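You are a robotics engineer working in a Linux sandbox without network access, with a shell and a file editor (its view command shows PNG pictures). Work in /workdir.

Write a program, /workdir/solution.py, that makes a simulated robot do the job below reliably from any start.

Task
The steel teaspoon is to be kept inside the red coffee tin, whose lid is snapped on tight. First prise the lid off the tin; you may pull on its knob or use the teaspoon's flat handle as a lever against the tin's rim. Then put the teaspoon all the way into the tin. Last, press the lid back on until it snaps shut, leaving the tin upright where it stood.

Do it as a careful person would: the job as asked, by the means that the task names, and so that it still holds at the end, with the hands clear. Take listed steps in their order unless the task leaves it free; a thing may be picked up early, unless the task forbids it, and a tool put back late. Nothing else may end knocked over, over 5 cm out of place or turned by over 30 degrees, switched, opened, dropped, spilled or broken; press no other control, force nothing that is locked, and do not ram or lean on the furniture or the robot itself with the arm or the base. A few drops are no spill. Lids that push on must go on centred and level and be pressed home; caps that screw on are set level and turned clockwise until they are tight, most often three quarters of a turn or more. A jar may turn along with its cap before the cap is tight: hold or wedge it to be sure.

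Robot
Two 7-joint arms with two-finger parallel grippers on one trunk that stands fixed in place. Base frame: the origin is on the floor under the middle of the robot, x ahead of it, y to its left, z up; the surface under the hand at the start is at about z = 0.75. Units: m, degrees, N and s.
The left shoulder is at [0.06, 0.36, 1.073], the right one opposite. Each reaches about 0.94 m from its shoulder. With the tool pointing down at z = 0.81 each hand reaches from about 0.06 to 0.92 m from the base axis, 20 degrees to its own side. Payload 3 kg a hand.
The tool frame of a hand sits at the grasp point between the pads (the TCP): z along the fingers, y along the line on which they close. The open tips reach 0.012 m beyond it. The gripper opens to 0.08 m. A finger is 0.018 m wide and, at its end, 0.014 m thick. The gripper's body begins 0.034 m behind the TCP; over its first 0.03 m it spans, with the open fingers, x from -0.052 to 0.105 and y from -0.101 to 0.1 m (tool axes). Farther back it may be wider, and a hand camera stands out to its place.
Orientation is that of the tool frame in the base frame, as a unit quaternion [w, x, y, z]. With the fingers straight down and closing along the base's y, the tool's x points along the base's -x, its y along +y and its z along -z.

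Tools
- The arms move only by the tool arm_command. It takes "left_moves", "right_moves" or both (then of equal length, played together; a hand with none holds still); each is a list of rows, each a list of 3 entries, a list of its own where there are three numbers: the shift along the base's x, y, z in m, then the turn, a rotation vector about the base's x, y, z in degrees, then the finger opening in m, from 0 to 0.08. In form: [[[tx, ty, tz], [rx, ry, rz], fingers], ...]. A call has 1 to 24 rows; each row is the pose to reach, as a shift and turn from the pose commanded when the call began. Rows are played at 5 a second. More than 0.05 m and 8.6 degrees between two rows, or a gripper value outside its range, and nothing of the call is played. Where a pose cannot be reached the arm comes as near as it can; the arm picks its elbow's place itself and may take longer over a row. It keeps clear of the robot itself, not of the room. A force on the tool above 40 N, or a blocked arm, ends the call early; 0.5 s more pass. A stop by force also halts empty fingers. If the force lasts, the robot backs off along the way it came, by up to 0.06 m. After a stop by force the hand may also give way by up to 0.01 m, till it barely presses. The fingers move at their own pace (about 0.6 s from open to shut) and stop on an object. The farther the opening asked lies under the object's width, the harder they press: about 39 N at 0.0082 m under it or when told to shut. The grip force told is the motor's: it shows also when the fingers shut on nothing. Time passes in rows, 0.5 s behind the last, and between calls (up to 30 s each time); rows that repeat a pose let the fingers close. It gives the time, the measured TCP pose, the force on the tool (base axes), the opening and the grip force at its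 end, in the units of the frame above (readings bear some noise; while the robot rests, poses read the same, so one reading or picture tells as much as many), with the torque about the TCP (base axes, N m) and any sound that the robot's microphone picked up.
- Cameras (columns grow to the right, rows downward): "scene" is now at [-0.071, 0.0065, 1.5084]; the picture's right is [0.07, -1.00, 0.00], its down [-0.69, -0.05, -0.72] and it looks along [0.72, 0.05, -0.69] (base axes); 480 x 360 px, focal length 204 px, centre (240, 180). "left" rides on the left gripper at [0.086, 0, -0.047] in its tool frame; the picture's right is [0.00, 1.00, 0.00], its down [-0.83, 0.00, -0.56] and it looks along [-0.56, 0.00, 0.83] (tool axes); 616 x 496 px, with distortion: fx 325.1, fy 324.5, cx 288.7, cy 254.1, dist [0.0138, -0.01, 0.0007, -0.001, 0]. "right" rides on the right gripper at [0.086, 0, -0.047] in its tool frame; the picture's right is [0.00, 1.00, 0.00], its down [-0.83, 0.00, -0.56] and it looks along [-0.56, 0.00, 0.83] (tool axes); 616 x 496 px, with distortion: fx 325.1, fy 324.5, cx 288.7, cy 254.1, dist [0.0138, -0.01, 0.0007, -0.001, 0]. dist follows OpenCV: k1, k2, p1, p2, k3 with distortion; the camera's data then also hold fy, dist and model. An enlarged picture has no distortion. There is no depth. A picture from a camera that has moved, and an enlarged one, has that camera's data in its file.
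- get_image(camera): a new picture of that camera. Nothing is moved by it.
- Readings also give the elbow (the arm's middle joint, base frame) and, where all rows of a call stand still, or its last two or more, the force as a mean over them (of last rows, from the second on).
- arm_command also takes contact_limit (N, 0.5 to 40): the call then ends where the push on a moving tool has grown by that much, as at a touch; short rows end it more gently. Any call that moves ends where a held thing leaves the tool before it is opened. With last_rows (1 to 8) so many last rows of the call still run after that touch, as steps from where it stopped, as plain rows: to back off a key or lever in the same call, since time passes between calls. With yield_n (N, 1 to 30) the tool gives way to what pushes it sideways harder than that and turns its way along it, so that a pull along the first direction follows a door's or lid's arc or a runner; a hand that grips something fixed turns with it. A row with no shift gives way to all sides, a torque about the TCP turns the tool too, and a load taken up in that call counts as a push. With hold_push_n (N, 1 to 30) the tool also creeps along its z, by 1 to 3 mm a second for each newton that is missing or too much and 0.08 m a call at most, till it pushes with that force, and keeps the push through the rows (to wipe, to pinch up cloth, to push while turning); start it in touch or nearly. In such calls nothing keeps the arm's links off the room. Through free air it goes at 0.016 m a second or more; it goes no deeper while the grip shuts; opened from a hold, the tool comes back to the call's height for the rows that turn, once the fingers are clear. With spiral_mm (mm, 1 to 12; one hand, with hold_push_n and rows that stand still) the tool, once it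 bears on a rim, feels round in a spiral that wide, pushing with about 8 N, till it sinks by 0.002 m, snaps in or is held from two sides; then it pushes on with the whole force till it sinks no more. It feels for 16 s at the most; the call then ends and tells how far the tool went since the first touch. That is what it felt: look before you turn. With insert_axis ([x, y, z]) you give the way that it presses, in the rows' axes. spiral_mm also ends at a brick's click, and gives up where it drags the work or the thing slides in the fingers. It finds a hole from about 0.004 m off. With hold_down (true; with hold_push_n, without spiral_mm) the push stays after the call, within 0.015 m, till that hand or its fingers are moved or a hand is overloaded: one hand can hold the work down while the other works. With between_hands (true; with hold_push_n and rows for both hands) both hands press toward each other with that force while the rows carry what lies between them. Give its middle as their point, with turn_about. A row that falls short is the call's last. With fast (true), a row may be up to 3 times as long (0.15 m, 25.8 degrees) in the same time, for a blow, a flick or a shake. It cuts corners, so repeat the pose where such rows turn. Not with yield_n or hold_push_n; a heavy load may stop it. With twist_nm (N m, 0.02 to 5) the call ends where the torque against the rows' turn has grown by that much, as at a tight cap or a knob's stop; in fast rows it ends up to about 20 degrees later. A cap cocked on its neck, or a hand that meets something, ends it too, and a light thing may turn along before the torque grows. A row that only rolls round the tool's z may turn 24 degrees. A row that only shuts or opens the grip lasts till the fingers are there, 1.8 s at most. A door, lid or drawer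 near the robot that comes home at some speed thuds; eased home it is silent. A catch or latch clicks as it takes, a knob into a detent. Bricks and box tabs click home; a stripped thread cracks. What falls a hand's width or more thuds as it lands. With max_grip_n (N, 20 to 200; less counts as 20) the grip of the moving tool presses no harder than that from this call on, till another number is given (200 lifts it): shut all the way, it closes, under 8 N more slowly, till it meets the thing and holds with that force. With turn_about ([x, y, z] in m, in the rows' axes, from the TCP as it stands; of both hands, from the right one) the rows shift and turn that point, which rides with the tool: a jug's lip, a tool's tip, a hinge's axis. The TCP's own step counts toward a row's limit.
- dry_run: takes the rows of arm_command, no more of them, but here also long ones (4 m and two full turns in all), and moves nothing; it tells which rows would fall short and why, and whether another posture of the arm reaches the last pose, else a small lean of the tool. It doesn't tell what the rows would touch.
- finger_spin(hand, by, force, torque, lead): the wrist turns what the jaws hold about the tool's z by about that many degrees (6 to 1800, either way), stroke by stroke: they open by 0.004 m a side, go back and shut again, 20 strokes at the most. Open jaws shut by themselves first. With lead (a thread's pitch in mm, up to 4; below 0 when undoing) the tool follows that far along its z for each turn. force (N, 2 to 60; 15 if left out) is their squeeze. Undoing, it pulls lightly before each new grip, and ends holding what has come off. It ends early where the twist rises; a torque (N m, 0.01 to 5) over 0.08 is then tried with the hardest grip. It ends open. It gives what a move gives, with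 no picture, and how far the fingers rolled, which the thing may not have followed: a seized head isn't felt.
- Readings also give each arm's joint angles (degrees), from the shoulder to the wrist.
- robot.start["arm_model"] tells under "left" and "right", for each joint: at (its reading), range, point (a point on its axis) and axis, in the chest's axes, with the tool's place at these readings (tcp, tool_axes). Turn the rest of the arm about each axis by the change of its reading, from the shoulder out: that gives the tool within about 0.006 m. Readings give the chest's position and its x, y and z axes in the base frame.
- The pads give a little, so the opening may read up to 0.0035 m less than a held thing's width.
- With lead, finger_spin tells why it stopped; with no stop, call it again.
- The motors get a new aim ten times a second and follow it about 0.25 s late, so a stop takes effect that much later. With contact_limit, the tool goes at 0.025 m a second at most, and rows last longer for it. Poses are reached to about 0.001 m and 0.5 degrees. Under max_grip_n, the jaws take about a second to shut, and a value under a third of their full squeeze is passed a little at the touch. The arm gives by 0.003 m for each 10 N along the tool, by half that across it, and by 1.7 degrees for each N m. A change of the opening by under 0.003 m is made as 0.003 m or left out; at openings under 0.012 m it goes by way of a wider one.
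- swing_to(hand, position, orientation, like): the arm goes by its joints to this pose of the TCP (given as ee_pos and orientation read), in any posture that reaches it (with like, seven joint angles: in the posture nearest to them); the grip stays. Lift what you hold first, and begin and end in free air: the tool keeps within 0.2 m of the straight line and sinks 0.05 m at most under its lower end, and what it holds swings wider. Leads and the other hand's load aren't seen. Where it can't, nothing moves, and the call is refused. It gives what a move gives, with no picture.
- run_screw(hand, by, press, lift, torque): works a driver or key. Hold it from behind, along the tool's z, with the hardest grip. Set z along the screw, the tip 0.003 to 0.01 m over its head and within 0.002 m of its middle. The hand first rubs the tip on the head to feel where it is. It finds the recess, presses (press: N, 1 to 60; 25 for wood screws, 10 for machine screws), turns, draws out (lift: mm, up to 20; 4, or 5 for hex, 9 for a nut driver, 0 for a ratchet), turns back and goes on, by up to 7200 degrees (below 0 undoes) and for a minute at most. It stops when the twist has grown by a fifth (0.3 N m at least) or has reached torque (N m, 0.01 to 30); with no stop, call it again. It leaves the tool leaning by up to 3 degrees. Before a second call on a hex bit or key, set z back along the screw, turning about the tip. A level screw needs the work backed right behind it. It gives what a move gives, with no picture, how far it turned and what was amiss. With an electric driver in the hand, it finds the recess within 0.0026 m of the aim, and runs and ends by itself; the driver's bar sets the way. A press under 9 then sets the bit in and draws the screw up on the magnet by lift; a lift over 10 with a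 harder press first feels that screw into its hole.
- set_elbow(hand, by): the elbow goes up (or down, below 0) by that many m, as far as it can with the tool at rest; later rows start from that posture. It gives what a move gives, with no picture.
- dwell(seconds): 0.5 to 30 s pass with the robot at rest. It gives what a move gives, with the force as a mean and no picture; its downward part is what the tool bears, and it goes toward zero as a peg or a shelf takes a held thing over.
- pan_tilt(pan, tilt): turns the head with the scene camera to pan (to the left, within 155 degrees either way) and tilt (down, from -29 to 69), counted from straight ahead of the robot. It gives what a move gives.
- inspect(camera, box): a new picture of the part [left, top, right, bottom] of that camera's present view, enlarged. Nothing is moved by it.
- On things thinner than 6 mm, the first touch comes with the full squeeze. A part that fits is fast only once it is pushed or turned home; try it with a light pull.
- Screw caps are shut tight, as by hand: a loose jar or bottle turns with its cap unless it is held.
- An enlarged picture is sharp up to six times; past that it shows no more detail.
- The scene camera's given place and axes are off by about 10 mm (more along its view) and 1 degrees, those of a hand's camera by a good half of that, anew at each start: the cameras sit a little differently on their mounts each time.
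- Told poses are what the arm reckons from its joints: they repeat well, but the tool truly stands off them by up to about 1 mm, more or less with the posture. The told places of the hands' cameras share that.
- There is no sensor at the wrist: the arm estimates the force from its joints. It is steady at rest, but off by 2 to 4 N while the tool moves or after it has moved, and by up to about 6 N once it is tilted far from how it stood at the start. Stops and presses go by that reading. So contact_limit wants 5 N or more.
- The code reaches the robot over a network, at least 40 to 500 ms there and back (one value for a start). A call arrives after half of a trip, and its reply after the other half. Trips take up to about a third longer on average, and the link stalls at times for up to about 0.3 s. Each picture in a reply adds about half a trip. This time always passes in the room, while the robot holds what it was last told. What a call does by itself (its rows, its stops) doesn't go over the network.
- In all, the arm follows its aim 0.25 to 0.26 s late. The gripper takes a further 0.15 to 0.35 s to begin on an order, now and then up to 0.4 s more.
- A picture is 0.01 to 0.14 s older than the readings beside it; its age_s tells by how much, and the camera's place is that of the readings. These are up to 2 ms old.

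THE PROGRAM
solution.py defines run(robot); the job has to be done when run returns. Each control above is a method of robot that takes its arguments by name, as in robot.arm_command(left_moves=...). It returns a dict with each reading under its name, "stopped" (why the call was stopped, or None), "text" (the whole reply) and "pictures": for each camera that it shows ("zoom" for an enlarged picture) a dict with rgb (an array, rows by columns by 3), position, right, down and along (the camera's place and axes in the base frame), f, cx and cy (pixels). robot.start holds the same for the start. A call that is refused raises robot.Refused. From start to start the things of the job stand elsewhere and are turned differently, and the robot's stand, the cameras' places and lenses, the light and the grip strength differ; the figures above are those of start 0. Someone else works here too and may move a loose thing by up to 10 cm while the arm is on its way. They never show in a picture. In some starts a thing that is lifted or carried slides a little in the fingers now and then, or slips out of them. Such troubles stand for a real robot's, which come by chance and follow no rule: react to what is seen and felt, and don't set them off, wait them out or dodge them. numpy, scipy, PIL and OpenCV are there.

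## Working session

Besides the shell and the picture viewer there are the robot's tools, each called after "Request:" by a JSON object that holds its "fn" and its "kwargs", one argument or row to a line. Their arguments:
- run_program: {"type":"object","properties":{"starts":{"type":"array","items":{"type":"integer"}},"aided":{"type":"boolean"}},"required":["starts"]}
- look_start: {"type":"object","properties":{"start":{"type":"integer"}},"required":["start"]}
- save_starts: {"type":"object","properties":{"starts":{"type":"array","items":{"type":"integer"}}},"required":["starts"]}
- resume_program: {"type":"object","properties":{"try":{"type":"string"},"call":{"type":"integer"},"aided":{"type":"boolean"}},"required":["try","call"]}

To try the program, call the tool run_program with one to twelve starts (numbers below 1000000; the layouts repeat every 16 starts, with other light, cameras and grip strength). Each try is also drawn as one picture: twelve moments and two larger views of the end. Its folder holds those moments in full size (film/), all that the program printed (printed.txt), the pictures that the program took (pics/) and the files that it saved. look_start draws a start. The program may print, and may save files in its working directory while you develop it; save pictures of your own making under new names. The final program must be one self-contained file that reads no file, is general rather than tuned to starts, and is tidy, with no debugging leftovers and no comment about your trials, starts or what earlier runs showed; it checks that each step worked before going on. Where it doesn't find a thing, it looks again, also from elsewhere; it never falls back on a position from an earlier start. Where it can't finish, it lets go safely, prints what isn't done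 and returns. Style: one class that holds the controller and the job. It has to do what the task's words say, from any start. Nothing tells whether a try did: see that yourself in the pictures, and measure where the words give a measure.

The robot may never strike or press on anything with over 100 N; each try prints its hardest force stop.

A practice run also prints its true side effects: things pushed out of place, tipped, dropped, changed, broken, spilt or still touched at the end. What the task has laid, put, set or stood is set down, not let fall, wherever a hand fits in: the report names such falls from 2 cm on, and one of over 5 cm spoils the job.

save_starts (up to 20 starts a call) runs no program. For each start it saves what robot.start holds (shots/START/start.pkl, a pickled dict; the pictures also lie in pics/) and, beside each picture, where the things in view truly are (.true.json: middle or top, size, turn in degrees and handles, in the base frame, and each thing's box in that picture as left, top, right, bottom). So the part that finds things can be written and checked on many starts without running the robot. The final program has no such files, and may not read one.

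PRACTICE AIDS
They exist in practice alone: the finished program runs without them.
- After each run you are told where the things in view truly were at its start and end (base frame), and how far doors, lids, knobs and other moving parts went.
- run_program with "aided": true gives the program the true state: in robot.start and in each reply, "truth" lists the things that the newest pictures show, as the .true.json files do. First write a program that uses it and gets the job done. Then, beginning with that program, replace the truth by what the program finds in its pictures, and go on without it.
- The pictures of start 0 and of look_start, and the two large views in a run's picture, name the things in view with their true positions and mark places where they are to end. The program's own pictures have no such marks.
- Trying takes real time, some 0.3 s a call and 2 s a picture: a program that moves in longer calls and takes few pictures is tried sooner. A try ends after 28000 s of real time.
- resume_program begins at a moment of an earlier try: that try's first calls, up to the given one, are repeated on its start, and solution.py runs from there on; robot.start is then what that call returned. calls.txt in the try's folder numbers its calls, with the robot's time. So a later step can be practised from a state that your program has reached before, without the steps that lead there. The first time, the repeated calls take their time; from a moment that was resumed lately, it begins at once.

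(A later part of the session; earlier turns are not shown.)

```bash
cd /workdir && cat mk.sh && wc -l src/*.py && cat src/a_head.py src/b_move.py
```

```text
#!/bin/sh
cd /workdir; cat src/*.py > solution.py; for n in "$@"; do cat dev/$n.py >> solution.py; done; python3 -m py_compile solution.py && wc -l solution.py
  165 src/a_head.py
  231 src/b_move.py
  192 src/c_vision.py
  158 src/d_find.py
  422 src/e_job.py
 1168 total
"""Keep the teaspoon in the coffee tin: pull the lid off, put the spoon in, press the lid shut.

The right hand works the lid and lowers the spoon into the tin; the left hand picks the spoon up
and passes it over, handle first. Things are found by fitting their shapes to the hand cameras'
pictures. A step that goes wrong raises RuntimeError and is begun again from a fresh look.
Lengths are in m, angles in degrees.
"""

import re
from collections import namedtuple
from contextlib import suppress
from itertools import islice, product
from operator import itemgetter
from types import SimpleNamespace

import cv2
import numpy as np
from scipy.ndimage import maximum_filter1d
from scipy.spatial.transform import Rotation

LEFT, RIGHT = "left", "right"
SIDE = {LEFT: 1.0, RIGHT: -1.0}
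OTHER = {LEFT: RIGHT, RIGHT: LEFT}
SHOULDER = {hand: np.array([0.06, 0.36 * side, 1.073]) for hand, side in SIDE.items()}
X, Y, UP = np.eye(3)
DOWN = np.diag([-1.0, 1.0, -1.0])  # the tool pointing down, its camera toward the robot
HOME, HOME_JOINTS = np.array([0.42, 0.0, 0.05]), [0, -25, 0, 136, 0, 68, 0]  # a hand's rest, from its shoulder
TABLE, TABLE_EDGE = 0.75, 0.45  # its height; the floor shows nearer than its edge
CRUISE = TABLE + 0.23  # the TCP crosses over the tin at this height
WORK_AREA = np.array([[0.40, -0.65], [1.05, 0.65]])
EMPTY = 0.0006  # fingers that shut farther than this hold nothing
SLIPPED = "the held thing left the tool"

# Round parts as (radius, height) profiles. The lid's heights count from the edge of its skirt.
TIN_RADIUS, TIN_HEIGHT, LID_RADIUS = 0.0526, 0.135, 0.0547
PROFILES = {
    "tin": [(0.0498, 0.0), (0.0518, 0.0006), (TIN_RADIUS, 0.002), (TIN_RADIUS, TIN_HEIGHT)],
    "mouth": [(TIN_RADIUS, TIN_HEIGHT)],
    "lid": [(LID_RADIUS, 0.0), (LID_RADIUS, 0.0168), (0.0512, 0.0206), (0.035, 0.0245), (0.015, 0.026)],
    "knob": [(0.005, 0.031), (0.0105, 0.0363), (0.0105, 0.0422), (0.007, 0.044)],
}
SEAT = 0.121  # height of the shut lid over the tin's foot
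KNOB_GRIP, KNOB_TOP = 0.0425, 0.044

# The lying spoon as (place along it toward the bowl, half width, height).
SPOON = np.array([
    (-66, 4.3, 2.5), (-58, 4.4, 2.2), (-50, 4.4, 2.2), (-40, 4.0, 3.5), (-30, 3.6, 5.5),
    (-20, 3.0, 7.5), (-10, 2.6, 9.7), (0, 2.2, 11.5), (10, 2.0, 13.3), (19, 2.0, 14.5),
    (30, 9.0, 11.0), (37, 13.0, 11.0), (45, 14.3, 11.0), (55, 13.0, 11.0), (63, 9.5, 11.0),
    (67, 5.5, 11.0)]) / 1000
SPOON_PARTS = 10, 16  # the rows at which the handle and the bowl end
SPOON_END, SPOON_MID = 0.07, 0.007  # half its length and half its height
HANDLE_GRIP = 0.011  # the right hand takes the spoon this far from the handle's end
SPOON_REACH = 2 * SPOON_END - HANDLE_GRIP
SPOON_SPOT = np.array([0.58, 0.1, TABLE])  # both hands work easily around here
LID_PASS = np.array([0.56, 0.0, TABLE + 0.3])  # a lid is turned over from hand to hand here

# One finger in the tool frame, y counted from its pad: sharp edges, and corners that enclose it.
FINGER_EDGES = np.array([
    [(8, 2, 9.4), (8, 12, 9.4)], [(9, 13.8, 6), (9, 13.8, -5)], [(9, 16.5, -9), (10.5, 24.2, -22)],
    [(9, 8, -6.4), (9, 3, -6.4)], [(9, 8.9, 6), (9, 8.9, -5)]]) / 1000
PAD_SPOTS = np.array([(9, 7.9, 6), (9, 7.9, 2), (9, 7.9, -2), (9, 7.9, -5), (8, 3, 8.4), (8, 7, 8.4)]) / 1000
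PAD_BORDERS = PAD_SPOTS + 0.0024 * np.array([Y, Y, Y, Y, UP, UP])
FINGER_HULL = np.array([(x, y, z) for x in (-11, 11) for y, z in (
    (-1.5, 12), (15.5, 12), (27.5, -22), (27.5, -36), (6, -36), (-1.5, -8))]) / 1000

# The hand's body as boxes in the tool frame (gripper, camera, wrist), and the camera's place.
HAND_BOXES = [((-32, -104, -100), (32, 104, -34)), ((-52, -28, -80), (105, 28, -34)), ((-65, -65, -200), (65, 65, -100))]
HAND = np.array([point for low, high in HAND_BOXES for point in product(
    *(np.linspace(a, b, (b - a) // 22 + 2) for a, b in zip(low, high)))]) / 1000
FINGERTIP = np.array([(x, y, z) for x, z in ((-9, 9.5), (0, 12), (9, 9.5)) for y in (0, 14)]) / 1000
CAMERA = np.array([0.086, 0.0, -0.047])

Grasp = namedtuple("Grasp", "hand place axes opening way_in cost")


def unit(vector):
    return vector / np.linalg.norm(vector, axis=-1, keepdims=True)


def wrap(angle):
    return (angle + 180) % 360 - 180


def bearing(angle):
    """The level unit vector, or vectors, at this angle from the base's x."""
    angle = np.radians(angle)
    return np.stack([np.cos(angle), np.sin(angle), 0 * angle], -1)


def heading(vector):
    return np.degrees(np.arctan2(vector[1], vector[0]))


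def angle_between(a, b):
    return np.degrees(np.arctan2(np.linalg.norm(np.cross(a, b)), a @ b))


def apart(a, b):
    """Distance as seen from above."""
    return np.linalg.norm((a - b)[..., :2], axis=-1)


def at_height(point, z):
    return np.array([point[0], point[1], z])


def in_work_area(point):
    return bool(np.all((WORK_AREA[0] < point[:2]) & (point[:2] < WORK_AREA[1])))


def turn(vector):
    return Rotation.from_rotvec(vector, degrees=True).as_matrix()


def turn_between(a, b):
    """The rotation, as a vector, that takes the axes a to b."""
    return Rotation.from_matrix(b @ a.T).as_rotvec(degrees=True)


def turn_vector(a, b):
    """The shortest rotation, as a vector, that takes the direction a to b."""
    axis = np.cross(a, b)
    return angle_between(a, b) * (unit(axis) if axis.any() else X)


def attitude(spin, lean=0.0):
    """The tool's axes: fingers down, leaning away from the camera's side, spun about the vertical."""
    return turn(spin * UP) @ turn(-lean * Y) @ DOWN


def lathe(part, origin, axis=UP):
    """Points on the surface of a round part."""
    profile = np.array(PROFILES[part])
    rings = profile[:, :1, None] * bearing(np.arange(0, 360, 3.0)) + profile[:, 1:, None] * UP
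    return origin + rings.reshape(-1, 3) @ turn(turn_vector(UP, axis)).T


def on_fingers(points, opening):
    """Tool-frame places, on either finger, of points given for one of them."""
    points = points + opening / 2 * Y
    return np.stack([points, points * [1, -1, 1]])


def lid_points(lid):
    return np.vstack([lathe("lid", *lid), lathe("knob", *lid)])


def spoon_points(spoon):
    return spoon[0] + np.outer(np.linspace(-SPOON_END, SPOON_END, 9), spoon[1])


def sample(image, pixels):
    """The image's values at these pixels; NaN outside it."""
    flat = pixels.reshape(-1, 2).astype(np.float32)
    grid = np.resize(flat, (len(flat) // 1024 + 1, 1024, 2))
    values = cv2.remap(image, grid, None, cv2.INTER_LINEAR, borderValue=(np.nan,) * 4)
    return values.reshape(grid.size // 2, -1)[:len(flat)].reshape(pixels.shape[:-1] + image.shape[2:])


def depth_in(polygon, pixels):
    """How many pixels inside the polygon these points lie; negative outside."""
    return np.array([cv2.pointPolygonTest(polygon, pixel, True) for pixel in map(tuple, pixels.tolist())])


class TinJob:
    def __init__(self, robot):
        self.robot = robot
        self.reading = robot.start
        self.opening = {hand: self.width(hand) for hand in SIDE}  # as last asked for
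        self.load = dict.fromkeys(SIDE)  # what each hand holds, and how
        self.mount = {hand: np.zeros(6) for hand in SIDE}
        self.table_colour = {}
        self.views = []
        self.tin = None  # the middle of its foot
        self.lid = None  # the middle of its skirt's edge, and the direction of its knob
        self.spoon = None  # its middle, and the direction of its bowl
        self.shut = True
        self.spoon_passed = False
        self.vain_grasps = []  # tried since a hand last got hold of something
        self.first_shots = {hand: self.develop(hand, robot.start["pictures"][hand]) for hand in SIDE}

    def note(self, *words):
        pass

    # ------------------------------------------------------------------ moving

    def call(self, tool, **arguments):
        """Use one of the robot's tools, and take in the readings and sounds that it reports."""
        reply = getattr(self.robot, tool)(**arguments)
        for sound in re.findall(r"\b(pop|snap)\b", " ".join(re.findall(r"heard:.*", reply["text"]))):
            self.shut = sound == "snap"
        if "left_ee_pos" in reply:
            self.reading = reply
            self.follow_loads()
        return reply

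    def follow_loads(self):
        """Move what the hands hold along with them, and notice when it is gone."""
        for hand, load in self.load.items():
            if load:
                place, axes = self.pose(hand)
                setattr(self, load.name, (place + axes @ load.pose[0], axes @ load.pose[1]))
                if self.width(hand) < EMPTY or f"({hand} hand): {SLIPPED}" in str(self.reading["stopped"]):
                    self.load[hand] = None
                    raise RuntimeError(f"the {load.name} slipped out of the {hand} hand")

    def pose(self, hand):
        w, x, y, z = self.reading[hand + "_orientation"]
        return np.array(self.reading[hand + "_ee_pos"]), Rotation.from_quat([x, y, z, w]).as_matrix()

    def width(self, hand):
        return self.reading[hand + "_grip_width"]

    def is_near(self, hand, place, axes, distance, angle):
        here, turned = self.pose(hand)
        return np.linalg.norm(here - place) < distance and np.linalg.norm(turn_between(turned, axes)) < angle

    @staticmethod
    def outward(hand, place):
        return heading(place - SHOULDER[hand])

    def posture(self, hand, place, axes):
        """Split an orientation into a lean (a rotation vector) and a spin within the wrist's range."""
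        lean = turn_vector(-UP, axes[:, 2])
        middle = self.outward(hand, place) - 45 * SIDE[hand]
        return lean, middle + wrap(heading(-turn(-lean) @ axes[:, 0]) - middle)

    def reaches(self, hand, place, axes):
        fingers = axes[:, 2]
        wrist = place - 0.207 * fingers - SHOULDER[hand]
        wrist -= 0.088 * unit(wrist - (wrist @ fingers) * fingers)
        spin = self.posture(hand, place, axes)[1] - self.outward(hand, place) + 45 * SIDE[hand]
        return np.linalg.norm(wrist) < 0.705 and abs(spin) < 160

    def lean_to_reach(self, hand, place):
        """The least outward lean with which the hand gets to this place, and over it."""
        for lean in range(0, 41, 2):
            axes = attitude(self.outward(hand, place), lean)
            if self.reaches(hand, place, axes) and self.reaches(hand, at_height(place, CRUISE), axes):
                return lean
        raise RuntimeError(f"the {hand} hand does not reach that far")

    def line(self, hand, start, end, step):
        """Poses on the straight way from one pose to another, both included."""
        (lean, spin), (end_lean, end_spin) = self.posture(hand, *start), self.posture(hand, *end)
        sweep = np.linalg.norm(end_lean - lean) + abs(end_spin - spin)
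        count = int(max(np.linalg.norm(end[0] - start[0]) / step, sweep / 8)) + 1
        return [(start[0] + t * (end[0] - start[0]),
                 turn(lean + t * (end_lean - lean)) @ attitude(spin + t * (end_spin - spin)))
                for t in np.linspace(0, 1, count + 1)]

    def follow(self, hand, poses, step, touch=None):
        """Go through poses in straight lines. With touch (N), stop on contact and tell whether there was one."""
        path = [self.pose(hand)]
        for pose in poses:
            path += self.line(hand, path[-1], pose, step)[1:]
        for first in range(0, len(path) - 1, 20):
            start, start_axes = path[first]
            rows = [[(place - start).tolist(), turn_between(start_axes, axes).tolist(), self.opening[hand]]
                    for place, axes in path[first + 1:first + 21]]
            limit = {"contact_limit": touch} if touch else {}
            stopped = self.call("arm_command", **{hand + "_moves": rows}, **limit)["stopped"]
            if stopped and SLIPPED in stopped:  # late word of a slip that the fingers had shown already
                return self.follow(hand, poses, step, touch)
            if stopped and touch:
                return True
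            if stopped:
                raise RuntimeError(f"the {hand} arm was stopped")
        if not self.is_near(hand, *poses[-1], 0.012, 5):
            raise RuntimeError(f"the {hand} hand fell short of its pose")
        return False

    def move(self, hand, place, axes=None, opening=None, step=0.04, touch=None):
        if opening is not None and not self.load[hand]:
            self.opening[hand] = opening
        return self.follow(hand, [(place, self.pose(hand)[1] if axes is None else axes)], step, touch)

    def travel(self, hand, place, axes, opening=None, height=CRUISE):
        """Go to a pose by way of a height that clears the things on the table."""
        self.make_way(hand)
        here = self.pose(hand)[0]
        if here[2] < height - 0.005:
            self.move(hand, at_height(here, height), step=0.03)
        self.move(hand, at_height(place, max(height, place[2])), axes, opening)
        if place[2] < height:
            self.move(hand, place, axes, step=0.03)

    def carry(self, hand, place, axes):
        """Take a load to a pose, no higher than it takes to clear what stands in the way."""
        def clear_height(at, turned):
            free = (z for z in np.arange(at[2], CRUISE, 0.02) if self.has_room(hand, at_height(at, z), turned, 0.03))
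            return next(free, max(at[2], CRUISE))

        self.make_way(hand)
        line = self.line(hand, self.pose(hand), (place, axes), 0.03)
        heights = maximum_filter1d([clear_height(*pose) for pose in line], 3)
        heights = np.minimum(np.maximum.accumulate(heights), np.maximum.accumulate(heights[::-1])[::-1])
        self.follow(hand, [(at_height(at, z), turned) for (at, turned), z in zip(line, heights)] + line[-1:], 0.035)

    def make_way(self, hand):
        """Before a long move: take the other hand away if it is empty, and unwind this arm if need be."""
        if not self.load[OTHER[hand]]:
            self.rest(OTHER[hand])
        if self.is_wound(hand):
            self.rest(hand)

    def is_wound(self, hand):
        """Whether the shoulder or the forearm has turned far toward the end of its range."""
        joints = self.reading[hand + "_joint angles"]
        return abs(joints[0]) > 60 or abs(joints[4]) > 120

    def rest(self, hand):
        """Take a hand up and out of the way."""
        here, home = self.pose(hand)[0], SHOULDER[hand] + HOME
        height = CRUISE + 0.07 * bool(self.load[hand])
        if np.linalg.norm(here - home) > 0.02:
            if here[2] < height - 0.005:
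                self.move(hand, at_height(here, height), step=0.03)
            self.move(hand, home, DOWN, 0.04)
        if self.is_wound(hand):
            self.note("unwind", hand, self.reading[hand + "_joint angles"])
            with suppress(self.robot.Refused):
                self.call("swing_to", hand=hand, position=home.tolist(), orientation=[0, 0, 1, 0], like=HOME_JOINTS)
            self.note("unwound", hand, self.reading[hand + "_joint angles"])

    def set_fingers(self, hand, opening):
        self.opening[hand] = opening
        self.call("arm_command", **{hand + "_moves": [[[0, 0, 0], [0, 0, 0], opening]] * 5})

    def grip(self, hand, name, least, most, foot=None):
        """Shut the fingers, and make sure by their opening that they hold the thing.

        foot is the point on which the thing, turned as it is now, would rest on the table.
        """
        before = self.opening[hand]
        self.set_fingers(hand, 0.0)
        if not least < self.width(hand) < most:
            self.set_fingers(hand, before)
            raise RuntimeError(f"the {hand} hand did not get the {name}")
        pose = self.in_tool(hand, getattr(self, name))
        footing = None if foot is None else self.in_tool(hand, (foot, UP))
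        self.load[hand] = SimpleNamespace(name=name, pose=pose, footing=footing)
        self.vain_grasps = []

    def in_tool(self, hand, pose):
        """A point and a direction in the hand's tool frame."""
        place, axes = self.pose(hand)
        return (pose[0] - place) @ axes, pose[1] @ axes

    def holders(self, name):
        return [hand for hand, load in self.load.items() if load and load.name == name]

    def release(self, hand, opening):
        self.load[hand] = None
        self.set_fingers(hand, opening)

    # ------------------------------------------------------------------ free space

    def fits(self, hand, place, axes, opening, target=None):
        """Whether the hand reaches this pose and has room there."""
        return (self.reaches(hand, place, axes) and self.reaches(hand, at_height(place, CRUISE), axes)
                and self.has_room(hand, place, axes, opening, target))

    def has_room(self, hand, place, axes, opening, target=None):
        """Whether the hand and its load are clear, in this pose, of all but the target."""
        body = place + HAND @ axes.T
        if body[:, 2].min() < TABLE + 0.008:
            return False
        if load := self.load[hand]:
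            shape = {"lid": lid_points, "spoon": spoon_points}[load.name](load.pose)
            body = np.vstack([body, place + shape[:360:2] @ axes.T - 0.01 * UP])
        fingers = place + on_fingers(FINGER_HULL, opening).reshape(-1, 3) @ axes.T
        return not self.collides(np.vstack([body, fingers]), target) and self.is_clear(body[body[:, 2] < TABLE + 0.11])

    def collides(self, points, target=None):
        return any(np.any((apart(points, centre) < radius + 0.008) & (points[:, 2] < top + 0.006))
                   for thing, centre, radius, top in self.obstacles() if thing != target)

    def obstacles(self):
        """The job's things that stand or lie about, as upright cylinders."""
        yield "tin", self.tin, TIN_RADIUS, TABLE + TIN_HEIGHT
        if not self.holders("lid"):
            yield "lid", self.lid[0] + 0.01 * self.lid[1], LID_RADIUS + 0.003, lid_points(self.lid)[:, 2].max()

    def free_spots(self, near, radius):
        """Yield places with bare table this far around them, the nearest first; then tighter ones."""
        spots = np.array(list(product(np.arange(0.54, 0.9, 0.02), np.arange(-0.4, 0.41, 0.02), [TABLE])))
        disc = np.vstack([share * bearing(np.arange(0, 360, 15)) for share in (0.1, 0.4, 0.7, 1)])
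        taken = [(centre, size) for _, centre, size, _ in self.obstacles()]
        if self.spoon and not self.holders("spoon"):
            taken.append((self.spoon[0], SPOON_END + 0.03))
        for room, spot in product((radius, 0.7 * radius), spots[np.argsort(apart(spots, near))]):
            if all(apart(spot, centre) > room + size for centre, size in taken) and self.is_clear(spot + room * disc):
                yield spot
```

```bash
cd /workdir && cat src/e_job.py
```

```text
    # ------------------------------------------------------------------ searching

    def search(self, name, spot, last, hands):
        """Look for a thing where it last was, then all over the table with either hand."""
        lookouts = [(hands[0], last)] * (last is not None)
        lookouts += [(hand, np.array([x, SIDE[hand] * y, TABLE])) for y, hand, x in product((0.07, 0.35), hands, (0.8, 0.5))]
        for hand, target in lookouts:
            spin = self.outward(hand, target)
            distance = np.clip(apart(target, SHOULDER[hand]) - 0.06, 0.38, 0.68)
            self.travel(hand, at_height(SHOULDER[hand] + distance * bearing(spin), TABLE + 0.34), attitude(spin), 0.06)
            found = spot(self.look(hand))
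            if found is not None:
                return found
        found = None if self.tin is None or self.load[RIGHT] else spot(self.look_down_on_tin())
        if found is None:
            raise RuntimeError(f"the {name} is nowhere to be seen")
        return found

    def look_down_on_tin(self):
        """A picture from straight above the tin, the camera turned to the far side."""
        axes = attitude(self.outward(RIGHT, self.tin) + 180, -32)
        place = self.tin + 0.32 * UP - axes @ CAMERA
        while not self.reaches(RIGHT, place, axes) and apart(place, self.tin) < 0.1:
            place -= 0.01 * unit(place - SHOULDER[RIGHT])
        self.travel(RIGHT, place, axes, 0.06, height=CRUISE + 0.02)
        return self.look(RIGHT)

    def find_tin(self):
        self.place_tin(self.search("tin", self.spot_tin, self.tin, (RIGHT, LEFT)))

    def place_tin(self, tin):
        self.tin = tin
        if self.shut:
            self.lid = tin + SEAT * UP, UP

    def find_lid(self):
        if not self.shut:
            on_tin = apart(self.lid[0], self.tin) < 0.1 and self.spot_lid(self.look_down_on_tin())
            self.lid = on_tin or self.search("lid", self.spot_lid, self.lid[0], (RIGHT, LEFT))

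    def find_spoon(self):
        self.spoon = self.search("spoon", self.spot_spoon, self.spoon and self.spoon[0], (LEFT, RIGHT))

    def check_tin(self, shot):
        """Bring the tin's place up to date; returns how far that moved it."""
        tin = self.spot_tin(shot)
        if tin is None:
            raise RuntimeError("the tin is not where it was")
        shift = apart(tin, self.tin)
        self.place_tin(tin)
        return shift

    def check_lid(self, shot):
        """Bring the lid's pose up to date, whether it is on the tin, in a hand or on the table."""
        if self.shut:
            self.check_tin(shot)
        elif holders := self.holders("lid"):
            self.lid = self.fit([shot], self.tin, self.lid, (30, 20, 12, 8, 5, 3, 3, 2), lid_play=0.003, lid_tilt=5)[1]
            self.load[holders[0]].pose = self.in_tool(holders[0], self.lid)
            self.note("held lid", *self.lid, self.likeness(shot, ["lid"], self.tin, self.lid))
        elif lid := self.spot_lid(shot):
            self.lid = lid
        else:
            raise RuntimeError("the lid is not where it was")

    def check_spoon(self, shot):
        whole = shot.tool[0][2] > TABLE + 0.05  # from lower down, part of it is hidden
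        if spoon := whole and self.spot_spoon(shot):
            self.spoon = spoon
        elif not self.spoon_lies_still(shot):
            raise RuntimeError("the spoon is not where it was")

    # ------------------------------------------------------------------ picking up and setting down

    def choose_grasp(self, name, grasps):
        """The index of the cheapest grasp that fits; those like one that was tried in vain cost more."""
        def cost(i):
            hand, place, axes = grasps[i][:3]
            return grasps[i].cost + 110 * sum(
                vain.hand == hand and apart(vain.place, place) < 0.015 and np.trace(vain.axes.T @ axes) > 2.5
                for vain in self.vain_grasps)

        for i in sorted(range(len(grasps)), key=cost):
            if grasps[i].cost < np.inf and self.fits(*grasps[i][:4], name):
                self.vain_grasps.append(grasps[i])
                return i
        raise RuntimeError(f"no hand gets at the {name}")

    def approach(self, name, grasps, check):
        """Bring open fingers round a thing, looking again over it and at it, in case it has moved.

        grasps() lists the ways to grip the thing as it lies, always in the same order. Returns the hand.
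        """
        for _ in range(6):
            choice = self.choose_grasp(name, grasps())
            hand, place, axes, opening, way_in, _ = grasps()[choice]
            self.travel(hand, place - 0.075 * way_in, axes, opening)
            check(self.look(hand))
            hand, place, axes, opening, way_in, _ = grasps()[choice]
            if not self.is_near(hand, place - 0.075 * way_in, axes, 0.014, 12):
                continue
            self.move(hand, place - 0.03 * way_in, axes, step=0.015)
            self.move(hand, place, axes, step=0.005, touch=7)
            try:
                check(self.look(hand))
            except RuntimeError:
                self.move(hand, place - 0.075 * way_in, axes, step=0.02)
                raise
            if self.is_near(hand, *grasps()[choice][1:3], 0.005, 10):
                return hand
            self.note("again", self.pose(hand)[0] - place, grasps()[choice].place - place)
            self.move(hand, place - 0.075 * way_in, axes, step=0.02)
        raise RuntimeError(f"the hand did not get round the {name}")

    def set_down(self, hand):
        """Lower the held thing onto a free part of the table until it touches, and let go."""
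        load, axes = self.load[hand], self.pose(hand)[1]
        foot, level = load.footing or load.pose
        axes = turn(turn_vector(axes @ level, UP)) @ axes
        opening = self.width(hand) + 0.02
        if load.name == "spoon":  # it may have swung round in the fingers and hang lower by that sag
            spots, sag = self.free_spots(SPOON_SPOT, 0.13), SPOON_END
        else:
            near = self.tin + [-0.12, -0.2, 0] if hand == RIGHT else SPOON_SPOT - 0.15 * Y
            spots, sag = self.free_spots(near, 0.11), 0.02
        for spot, spin in ((spot, spin) for spot in spots for spin in sorted(range(-150, 181, 30), key=abs)):
            turned = turn(spin * UP) @ axes
            place = spot - turned @ foot
            if self.fits(hand, place, turned, opening):
                break
        else:
            raise RuntimeError(f"there is no room for the {load.name}")
        self.carry(hand, place + sag * UP, turned)
        self.move(hand, place - 0.01 * UP, turned, step=0.003, touch=6)
        self.release(hand, opening)
        self.move(hand, place + 0.07 * UP, turned, step=0.02)

    # ------------------------------------------------------------------ the lid

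    def knob_grasps(self):
        origin, axis = self.lid
        place = origin + KNOB_GRIP * axis
        axis = UP if axis[2] > 0.995 else axis
        least = self.lean_to_reach(RIGHT, self.tin + (SEAT + KNOB_GRIP) * UP)
        grasps = []
        for hand, spin, lean in product((RIGHT, LEFT), range(-165, 181, 15), (least, 0, 10, 20, 30, 40)):
            axes = turn(turn_vector(UP, axis)) @ attitude(self.outward(hand, place) + spin, lean)
            slant = angle_between(axes[:, 2], -UP)
            cost = slant + abs(spin) / 10 + 100 * (lean < least) + 200 * (hand == LEFT) if slant < 56 else np.inf
            grasps.append(Grasp(hand, place, axes, 0.05, -axis if axis[2] > 0.7 else axes[:, 2], cost))
        return grasps

    def rim_grasps(self):
        origin, axis = self.lid
        grasps = []
        for hand, spin, side in product((RIGHT, LEFT), range(-165, 181, 15), (1, -1)):
            axes = turn(turn_vector(-UP, axis)) @ attitude(self.outward(hand, origin) + spin)
            place = origin + 0.001 * axis + side * (LID_RADIUS - 0.001) * axes[:, 1]
            cost = abs(spin) / 10 + 200 * (hand == LEFT) - 500 * (place[2] - origin[2])
            grasps.append(Grasp(hand, place, axes, 0.024, axis, cost))
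        return grasps

    def take_lid(self):
        """Pick the lid up by its knob, off the tin or off the table. Returns the hand that has it."""
        if self.lid[1][2] < -0.3:
            self.turn_lid_over()
        hand = self.approach("lid", self.knob_grasps, self.check_lid)
        self.grip(hand, "lid", 0.014, 0.026)
        place = self.pose(hand)[0]
        self.move(hand, place + 0.035 * UP, step=0.007)
        shot = self.look(hand)
        if self.shut:  # no pop was heard
            raised, standing = (self.likeness(shot, ["tin"], self.tin + lift * UP, self.lid) for lift in (0.035, 0))
            if raised > standing:
                self.move(hand, place - 0.003 * UP, step=0.003, touch=7)
                self.release(hand, 0.05)
                raise RuntimeError("the tin came up with its lid")
            self.shut = False
        self.check_lid(shot)
        return hand

    def turn_lid_over(self):
        """Pinch a lid that lies on its back by the rim, pass its knob to the other hand and set it down."""
        giver = self.approach("lid", self.rim_grasps, self.check_lid)
        taker = OTHER[giver]
        self.grip(giver, "lid", EMPTY, 0.01, foot=at_height(self.lid[0], TABLE))
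        facing = {hand: attitude(-90 * side, 78) for hand, side in SIDE.items()}
        self.travel(giver, LID_PASS - facing[giver] @ self.load[giver].pose[0], facing[giver])

        def grasps():
            return [Grasp(taker, self.lid[0] + KNOB_GRIP * self.lid[1], facing[taker], 0.05, -self.lid[1], 0)]

        self.approach("lid", grasps, self.check_lid)
        self.grip(taker, "lid", 0.014, 0.026)
        self.release(giver, 0.02)
        self.move(giver, self.pose(giver)[0] - 0.06 * facing[giver][:, 2], step=0.015)
        self.set_down(taker)
        self.check_lid(self.look(taker))

    def seat_lid(self):
        """Centre the lid that the right hand holds over the tin, level it and press it down."""
        def pose_over_tin(height):
            axes = turn(turn_vector(self.lid[1], UP)) @ self.pose(RIGHT)[1]
            axes = turn((self.outward(RIGHT, self.tin) - self.posture(RIGHT, self.tin, axes)[1]) * UP) @ axes
            return self.tin + height * UP - axes @ self.load[RIGHT].pose[0], axes

        if not self.reaches(RIGHT, *pose_over_tin(TIN_HEIGHT + 0.025)):
            raise RuntimeError("the lid has to be gripped anew to reach the tin")
        self.travel(RIGHT, *pose_over_tin(TIN_HEIGHT + 0.025), height=CRUISE - 0.025)
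        for _ in range(8):
            shot = self.look(RIGHT)
            self.check_lid(shot)
            self.check_tin(shot)
            origin, axis = self.lid
            self.note("seat", (origin - self.tin) * 1000, np.degrees(axis))
            if apart(origin, self.tin) > 0.003 or angle_between(axis, UP) > 2 or origin[2] > TABLE + TIN_HEIGHT + 0.016:
                self.move(RIGHT, *pose_over_tin(TIN_HEIGHT + 0.012), step=0.01)
                continue
            self.move(RIGHT, *pose_over_tin(TIN_HEIGHT + 0.005), step=0.005)
            self.move(RIGHT, *pose_over_tin(SEAT - 0.008), step=0.003, touch=12)
            self.note("pressed", (self.lid[0] - self.tin) * 1000, self.shut)
            if self.shut or self.lid[0][2] < TABLE + SEAT + 0.004:
                self.release(RIGHT, 0.05)
                return
            self.move(RIGHT, self.pose(RIGHT)[0] + 0.014 * UP, step=0.005)
        raise RuntimeError("the lid does not go on")

    def press_lid(self, force):
        """Press on the knob with the shut fingertips."""
        knob = self.tin + (SEAT + KNOB_TOP) * UP
        axes = attitude(self.outward(RIGHT, knob), self.lean_to_reach(RIGHT, knob))
        place = knob - 0.012 * axes[:, 2]
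        self.move(RIGHT, self.pose(RIGHT)[0] + 0.035 * UP, step=0.015)
        self.move(RIGHT, place + 0.012 * UP, axes, step=0.015)
        self.set_fingers(RIGHT, 0.0)
        self.move(RIGHT, place - 0.014 * UP, axes, step=0.003, touch=force)
        self.note("press", (self.pose(RIGHT)[0] - place) * 1000, self.shut)
        self.move(RIGHT, place + 0.02 * UP, axes, step=0.01)

    # ------------------------------------------------------------------ the spoon

    def spoon_grasps(self):
        """Cheapest are the grasps from which the left hand can pass the spoon on; the others only move it."""
        middle, bowl = self.spoon
        skews = 0, 10, -10, 20, -20, 35, -35, 55, -55
        slants = (0, 0), (7, 0), (14, 0), (21, 0), (0, 16), (0, -17), (0, -33)  # outward, and away from the camera
        grasps = []
        for hand, flip, skew, (lean, pitch) in product(SIDE, (0, 180), skews, slants):
            axes = turn(lean * bearing(self.outward(hand, middle) - 90)) @ attitude(heading(bowl) + 180 + flip + skew, pitch)
            for along, opening in (0, 0.03), (-0.03, 0.03), (-0.057, 0.03), (0.047, 0.046):
                opening += 0.0005 * abs(skew)
                tips = on_fingers(FINGERTIP, opening).reshape(-1, 3) @ axes.T
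                place = at_height(middle + along * bowl - 0.005 * axes[:, 2], TABLE + 0.0012 - tips[:, 2].min())
                cost = abs(skew) + 1.5 * lean + abs(pitch) + 200 * abs(along)
                cost += 200 * (hand == RIGHT or any((flip, along, pitch)) or lean > 15 or abs(skew) > 40)
                straightened = bearing(heading(bowl) + skew)
                if skew and self.collides(spoon_points((middle + along * (bowl - straightened), straightened))):
                    cost += 100
                grasps.append(Grasp(hand, place, axes, opening, -UP, cost))
        return grasps

    def take_spoon(self):
        """Pick the spoon up with the left hand, first laying it elsewhere if it lies awkwardly."""
        for _ in range(3):
            self.find_spoon()
            hand = self.approach("spoon", self.spoon_grasps, self.check_spoon)
            self.grip(hand, "spoon", EMPTY, self.width(hand) - 0.01, foot=self.spoon[0])
            middle, bowl = np.array(self.load[hand].pose) * [1, 0, 1]  # the fingers centre and straighten it
            self.load[hand].pose = middle, unit(bowl)
            self.move(hand, self.pose(hand)[0] + 0.05 * UP, step=0.015)
            if hand == LEFT and unit(bowl)[0] > 0.965 and abs(middle @ bowl) < 0.015:
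                return
            self.set_down(hand)
        raise RuntimeError("the spoon cannot be gripped well")

    def pass_spoon(self):
        """Give the spoon's handle from the left hand to the right."""
        middle, bowl = self.load[LEFT].pose
        face = np.cross(Y, bowl)
        handle = middle - (SPOON_END - HANDLE_GRIP) * bowl + 0.003 * face
        giver = attitude(-90, 45 - np.degrees(np.arcsin(bowl[2])))
        ahead = giver @ unit(bowl + 0.1 * face)
        taker = np.column_stack([-X, np.cross(X, ahead), ahead])
        for spot, height in product(islice(self.free_spots(SPOON_SPOT, 0.1), 60), (0.1, 0.13, 0.22)):
            place = spot + height * UP
            stations = place + giver @ handle - np.outer([0, 0.06], ahead)
            if self.fits(LEFT, place, giver, 0.04) and all(self.fits(RIGHT, at, taker, 0.05) for at in stations):
                break
        else:
            raise RuntimeError("there is no room to pass the spoon")
        self.note("pass", place)
        self.carry(LEFT, place, giver)
        grasp = self.pose(LEFT)[0] + self.pose(LEFT)[1] @ handle
        self.travel(RIGHT, grasp - 0.06 * ahead, taker, 0.05)
        try:
            self.move(RIGHT, grasp, taker, step=0.015)
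            self.grip(RIGHT, "spoon", EMPTY, 0.012, foot=grasp + SPOON_REACH * ahead)
        except RuntimeError:
            self.move(RIGHT, grasp - 0.06 * ahead, step=0.02)
            raise
        self.spoon_passed = True
        self.release(LEFT, 0.04)
        self.move(LEFT, place - 0.08 * giver[:, 2] + 0.02 * Y, step=0.02)
        self.rest(LEFT)

    def lower_spoon(self):
        """Lower the spoon into the tin, bowl first and leaning, and let go once it stands on the bottom."""
        spin = self.outward(RIGHT, self.tin)
        axes = attitude(spin, 20)

        def tip_at(height, ahead=0.0):
            return self.tin + height * UP + ahead * bearing(spin) - SPOON_REACH * axes[:, 2]

        for _ in range(4):
            above = tip_at(TIN_HEIGHT + 0.035)
            self.travel(RIGHT, above, axes, height=above[2])
            if self.check_tin(self.look(RIGHT)) > 0.012:
                continue
            if not self.move(RIGHT, tip_at(TIN_HEIGHT - 0.02), axes, step=0.01, touch=7):
                self.move(RIGHT, tip_at(0.02, 0.027), axes, step=0.01, touch=7)
            if self.pose(RIGHT)[0][2] < tip_at(0.025)[2]:
                self.move(RIGHT, tip_at(-0.004, 0.027), axes, step=0.002, touch=5)
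                self.note("let go", self.pose(RIGHT)[0] - tip_at(0, 0.027))
                if self.let_spoon_go():
                    return
        raise RuntimeError("the spoon does not go into the tin")

    def let_spoon_go(self):
        """Open, and push on a little to strip off a handle that clings to a pad. Tells whether it stayed behind."""
        load, (place, axes) = self.load[RIGHT], self.pose(RIGHT)
        self.release(RIGHT, 0.016)
        self.move(RIGHT, place + 0.009 * axes[:, 2], step=0.002, touch=15)
        self.move(RIGHT, place + 0.04 * UP, step=0.01)
        self.set_fingers(RIGHT, 0.0)
        if self.width(RIGHT) > EMPTY:
            self.note("CLINGS")
            self.load[RIGHT] = load
        return not self.load[RIGHT]

    # ------------------------------------------------------------------ the job

    def prepare(self):
        for hand, first in self.first_shots.items():
            self.rest(hand)
            shots = [first, self.photograph(hand)]
            self.calibrate(shots)
            for shot in shots:
                self.survey(shot)
        self.spoon = self.spot_spoon(self.first_shots[LEFT])

    def open_tin(self):
        """See to it that the lid lies clear of the tin's mouth and of the spoon."""
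        self.find_tin()
        self.find_lid()
        near_spoon = self.spoon and apart(self.lid[0], self.spoon[0]) < 0.17
        if near_spoon or apart(self.lid[0], self.tin) < 0.08:
            hand = self.take_lid()
            self.set_down(hand)
            self.check_lid(self.look(hand))

    def stow_spoon(self):
        if self.load[RIGHT]:
            self.find_tin()
        else:
            self.open_tin()
            if self.spoon_passed and self.spoon_shows_in_tin(self.look_down_on_tin()):
                return
            self.take_spoon()
            self.pass_spoon()
        self.lower_spoon()
        if not self.spoon_shows_in_tin(self.look_down_on_tin()):
            raise RuntimeError("the spoon does not show in the tin")

    def close_tin(self):
        self.find_tin()
        if self.shut:
            return
        self.find_lid()
        if self.take_lid() == LEFT:
            raise RuntimeError("the lid has to be laid nearer to the right hand")
        self.seat_lid()
        self.press_lid(15)
        if not self.shut:
            self.press_lid(28)
        if not self.shut:
            raise RuntimeError("the lid did not snap shut")
        self.find_tin()

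    def withdraw(self, keep_spoon=False):
        """Set down what is held and take both hands out of the way."""
        for hand in sorted(SIDE, key=lambda hand: bool(self.load[hand])):
            if self.load[hand] and not (keep_spoon and self.spoon_passed and self.holders("spoon") == [RIGHT]):
                self.set_down(hand)
            self.rest(hand)

    def persist(self, step, tries=10):
        """Do a step, withdrawing and beginning it again after each mishap. Returns whether it got done."""
        for attempt in range(tries):
            try:
                if attempt:
                    self.withdraw(keep_spoon=True)
                step()
                return True
            except (RuntimeError, self.robot.Refused) as trouble:
                print(f"Mishap: {trouble}.")
        return False

    def run(self):
        stowed = self.persist(self.prepare) and self.persist(self.stow_spoon)
        closed = stowed and self.persist(self.close_tin)
        self.persist(self.withdraw)
        if closed:
            print("The spoon is in the shut tin.")
        elif stowed:
            print("Not done: the spoon is in the tin, but the lid is not pressed shut.")
        else:
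            print(f"Not done: the spoon is not in the tin, and the lid is {'on' if self.shut else 'off'}.")



def run(robot):
    TinJob(robot).run()
```

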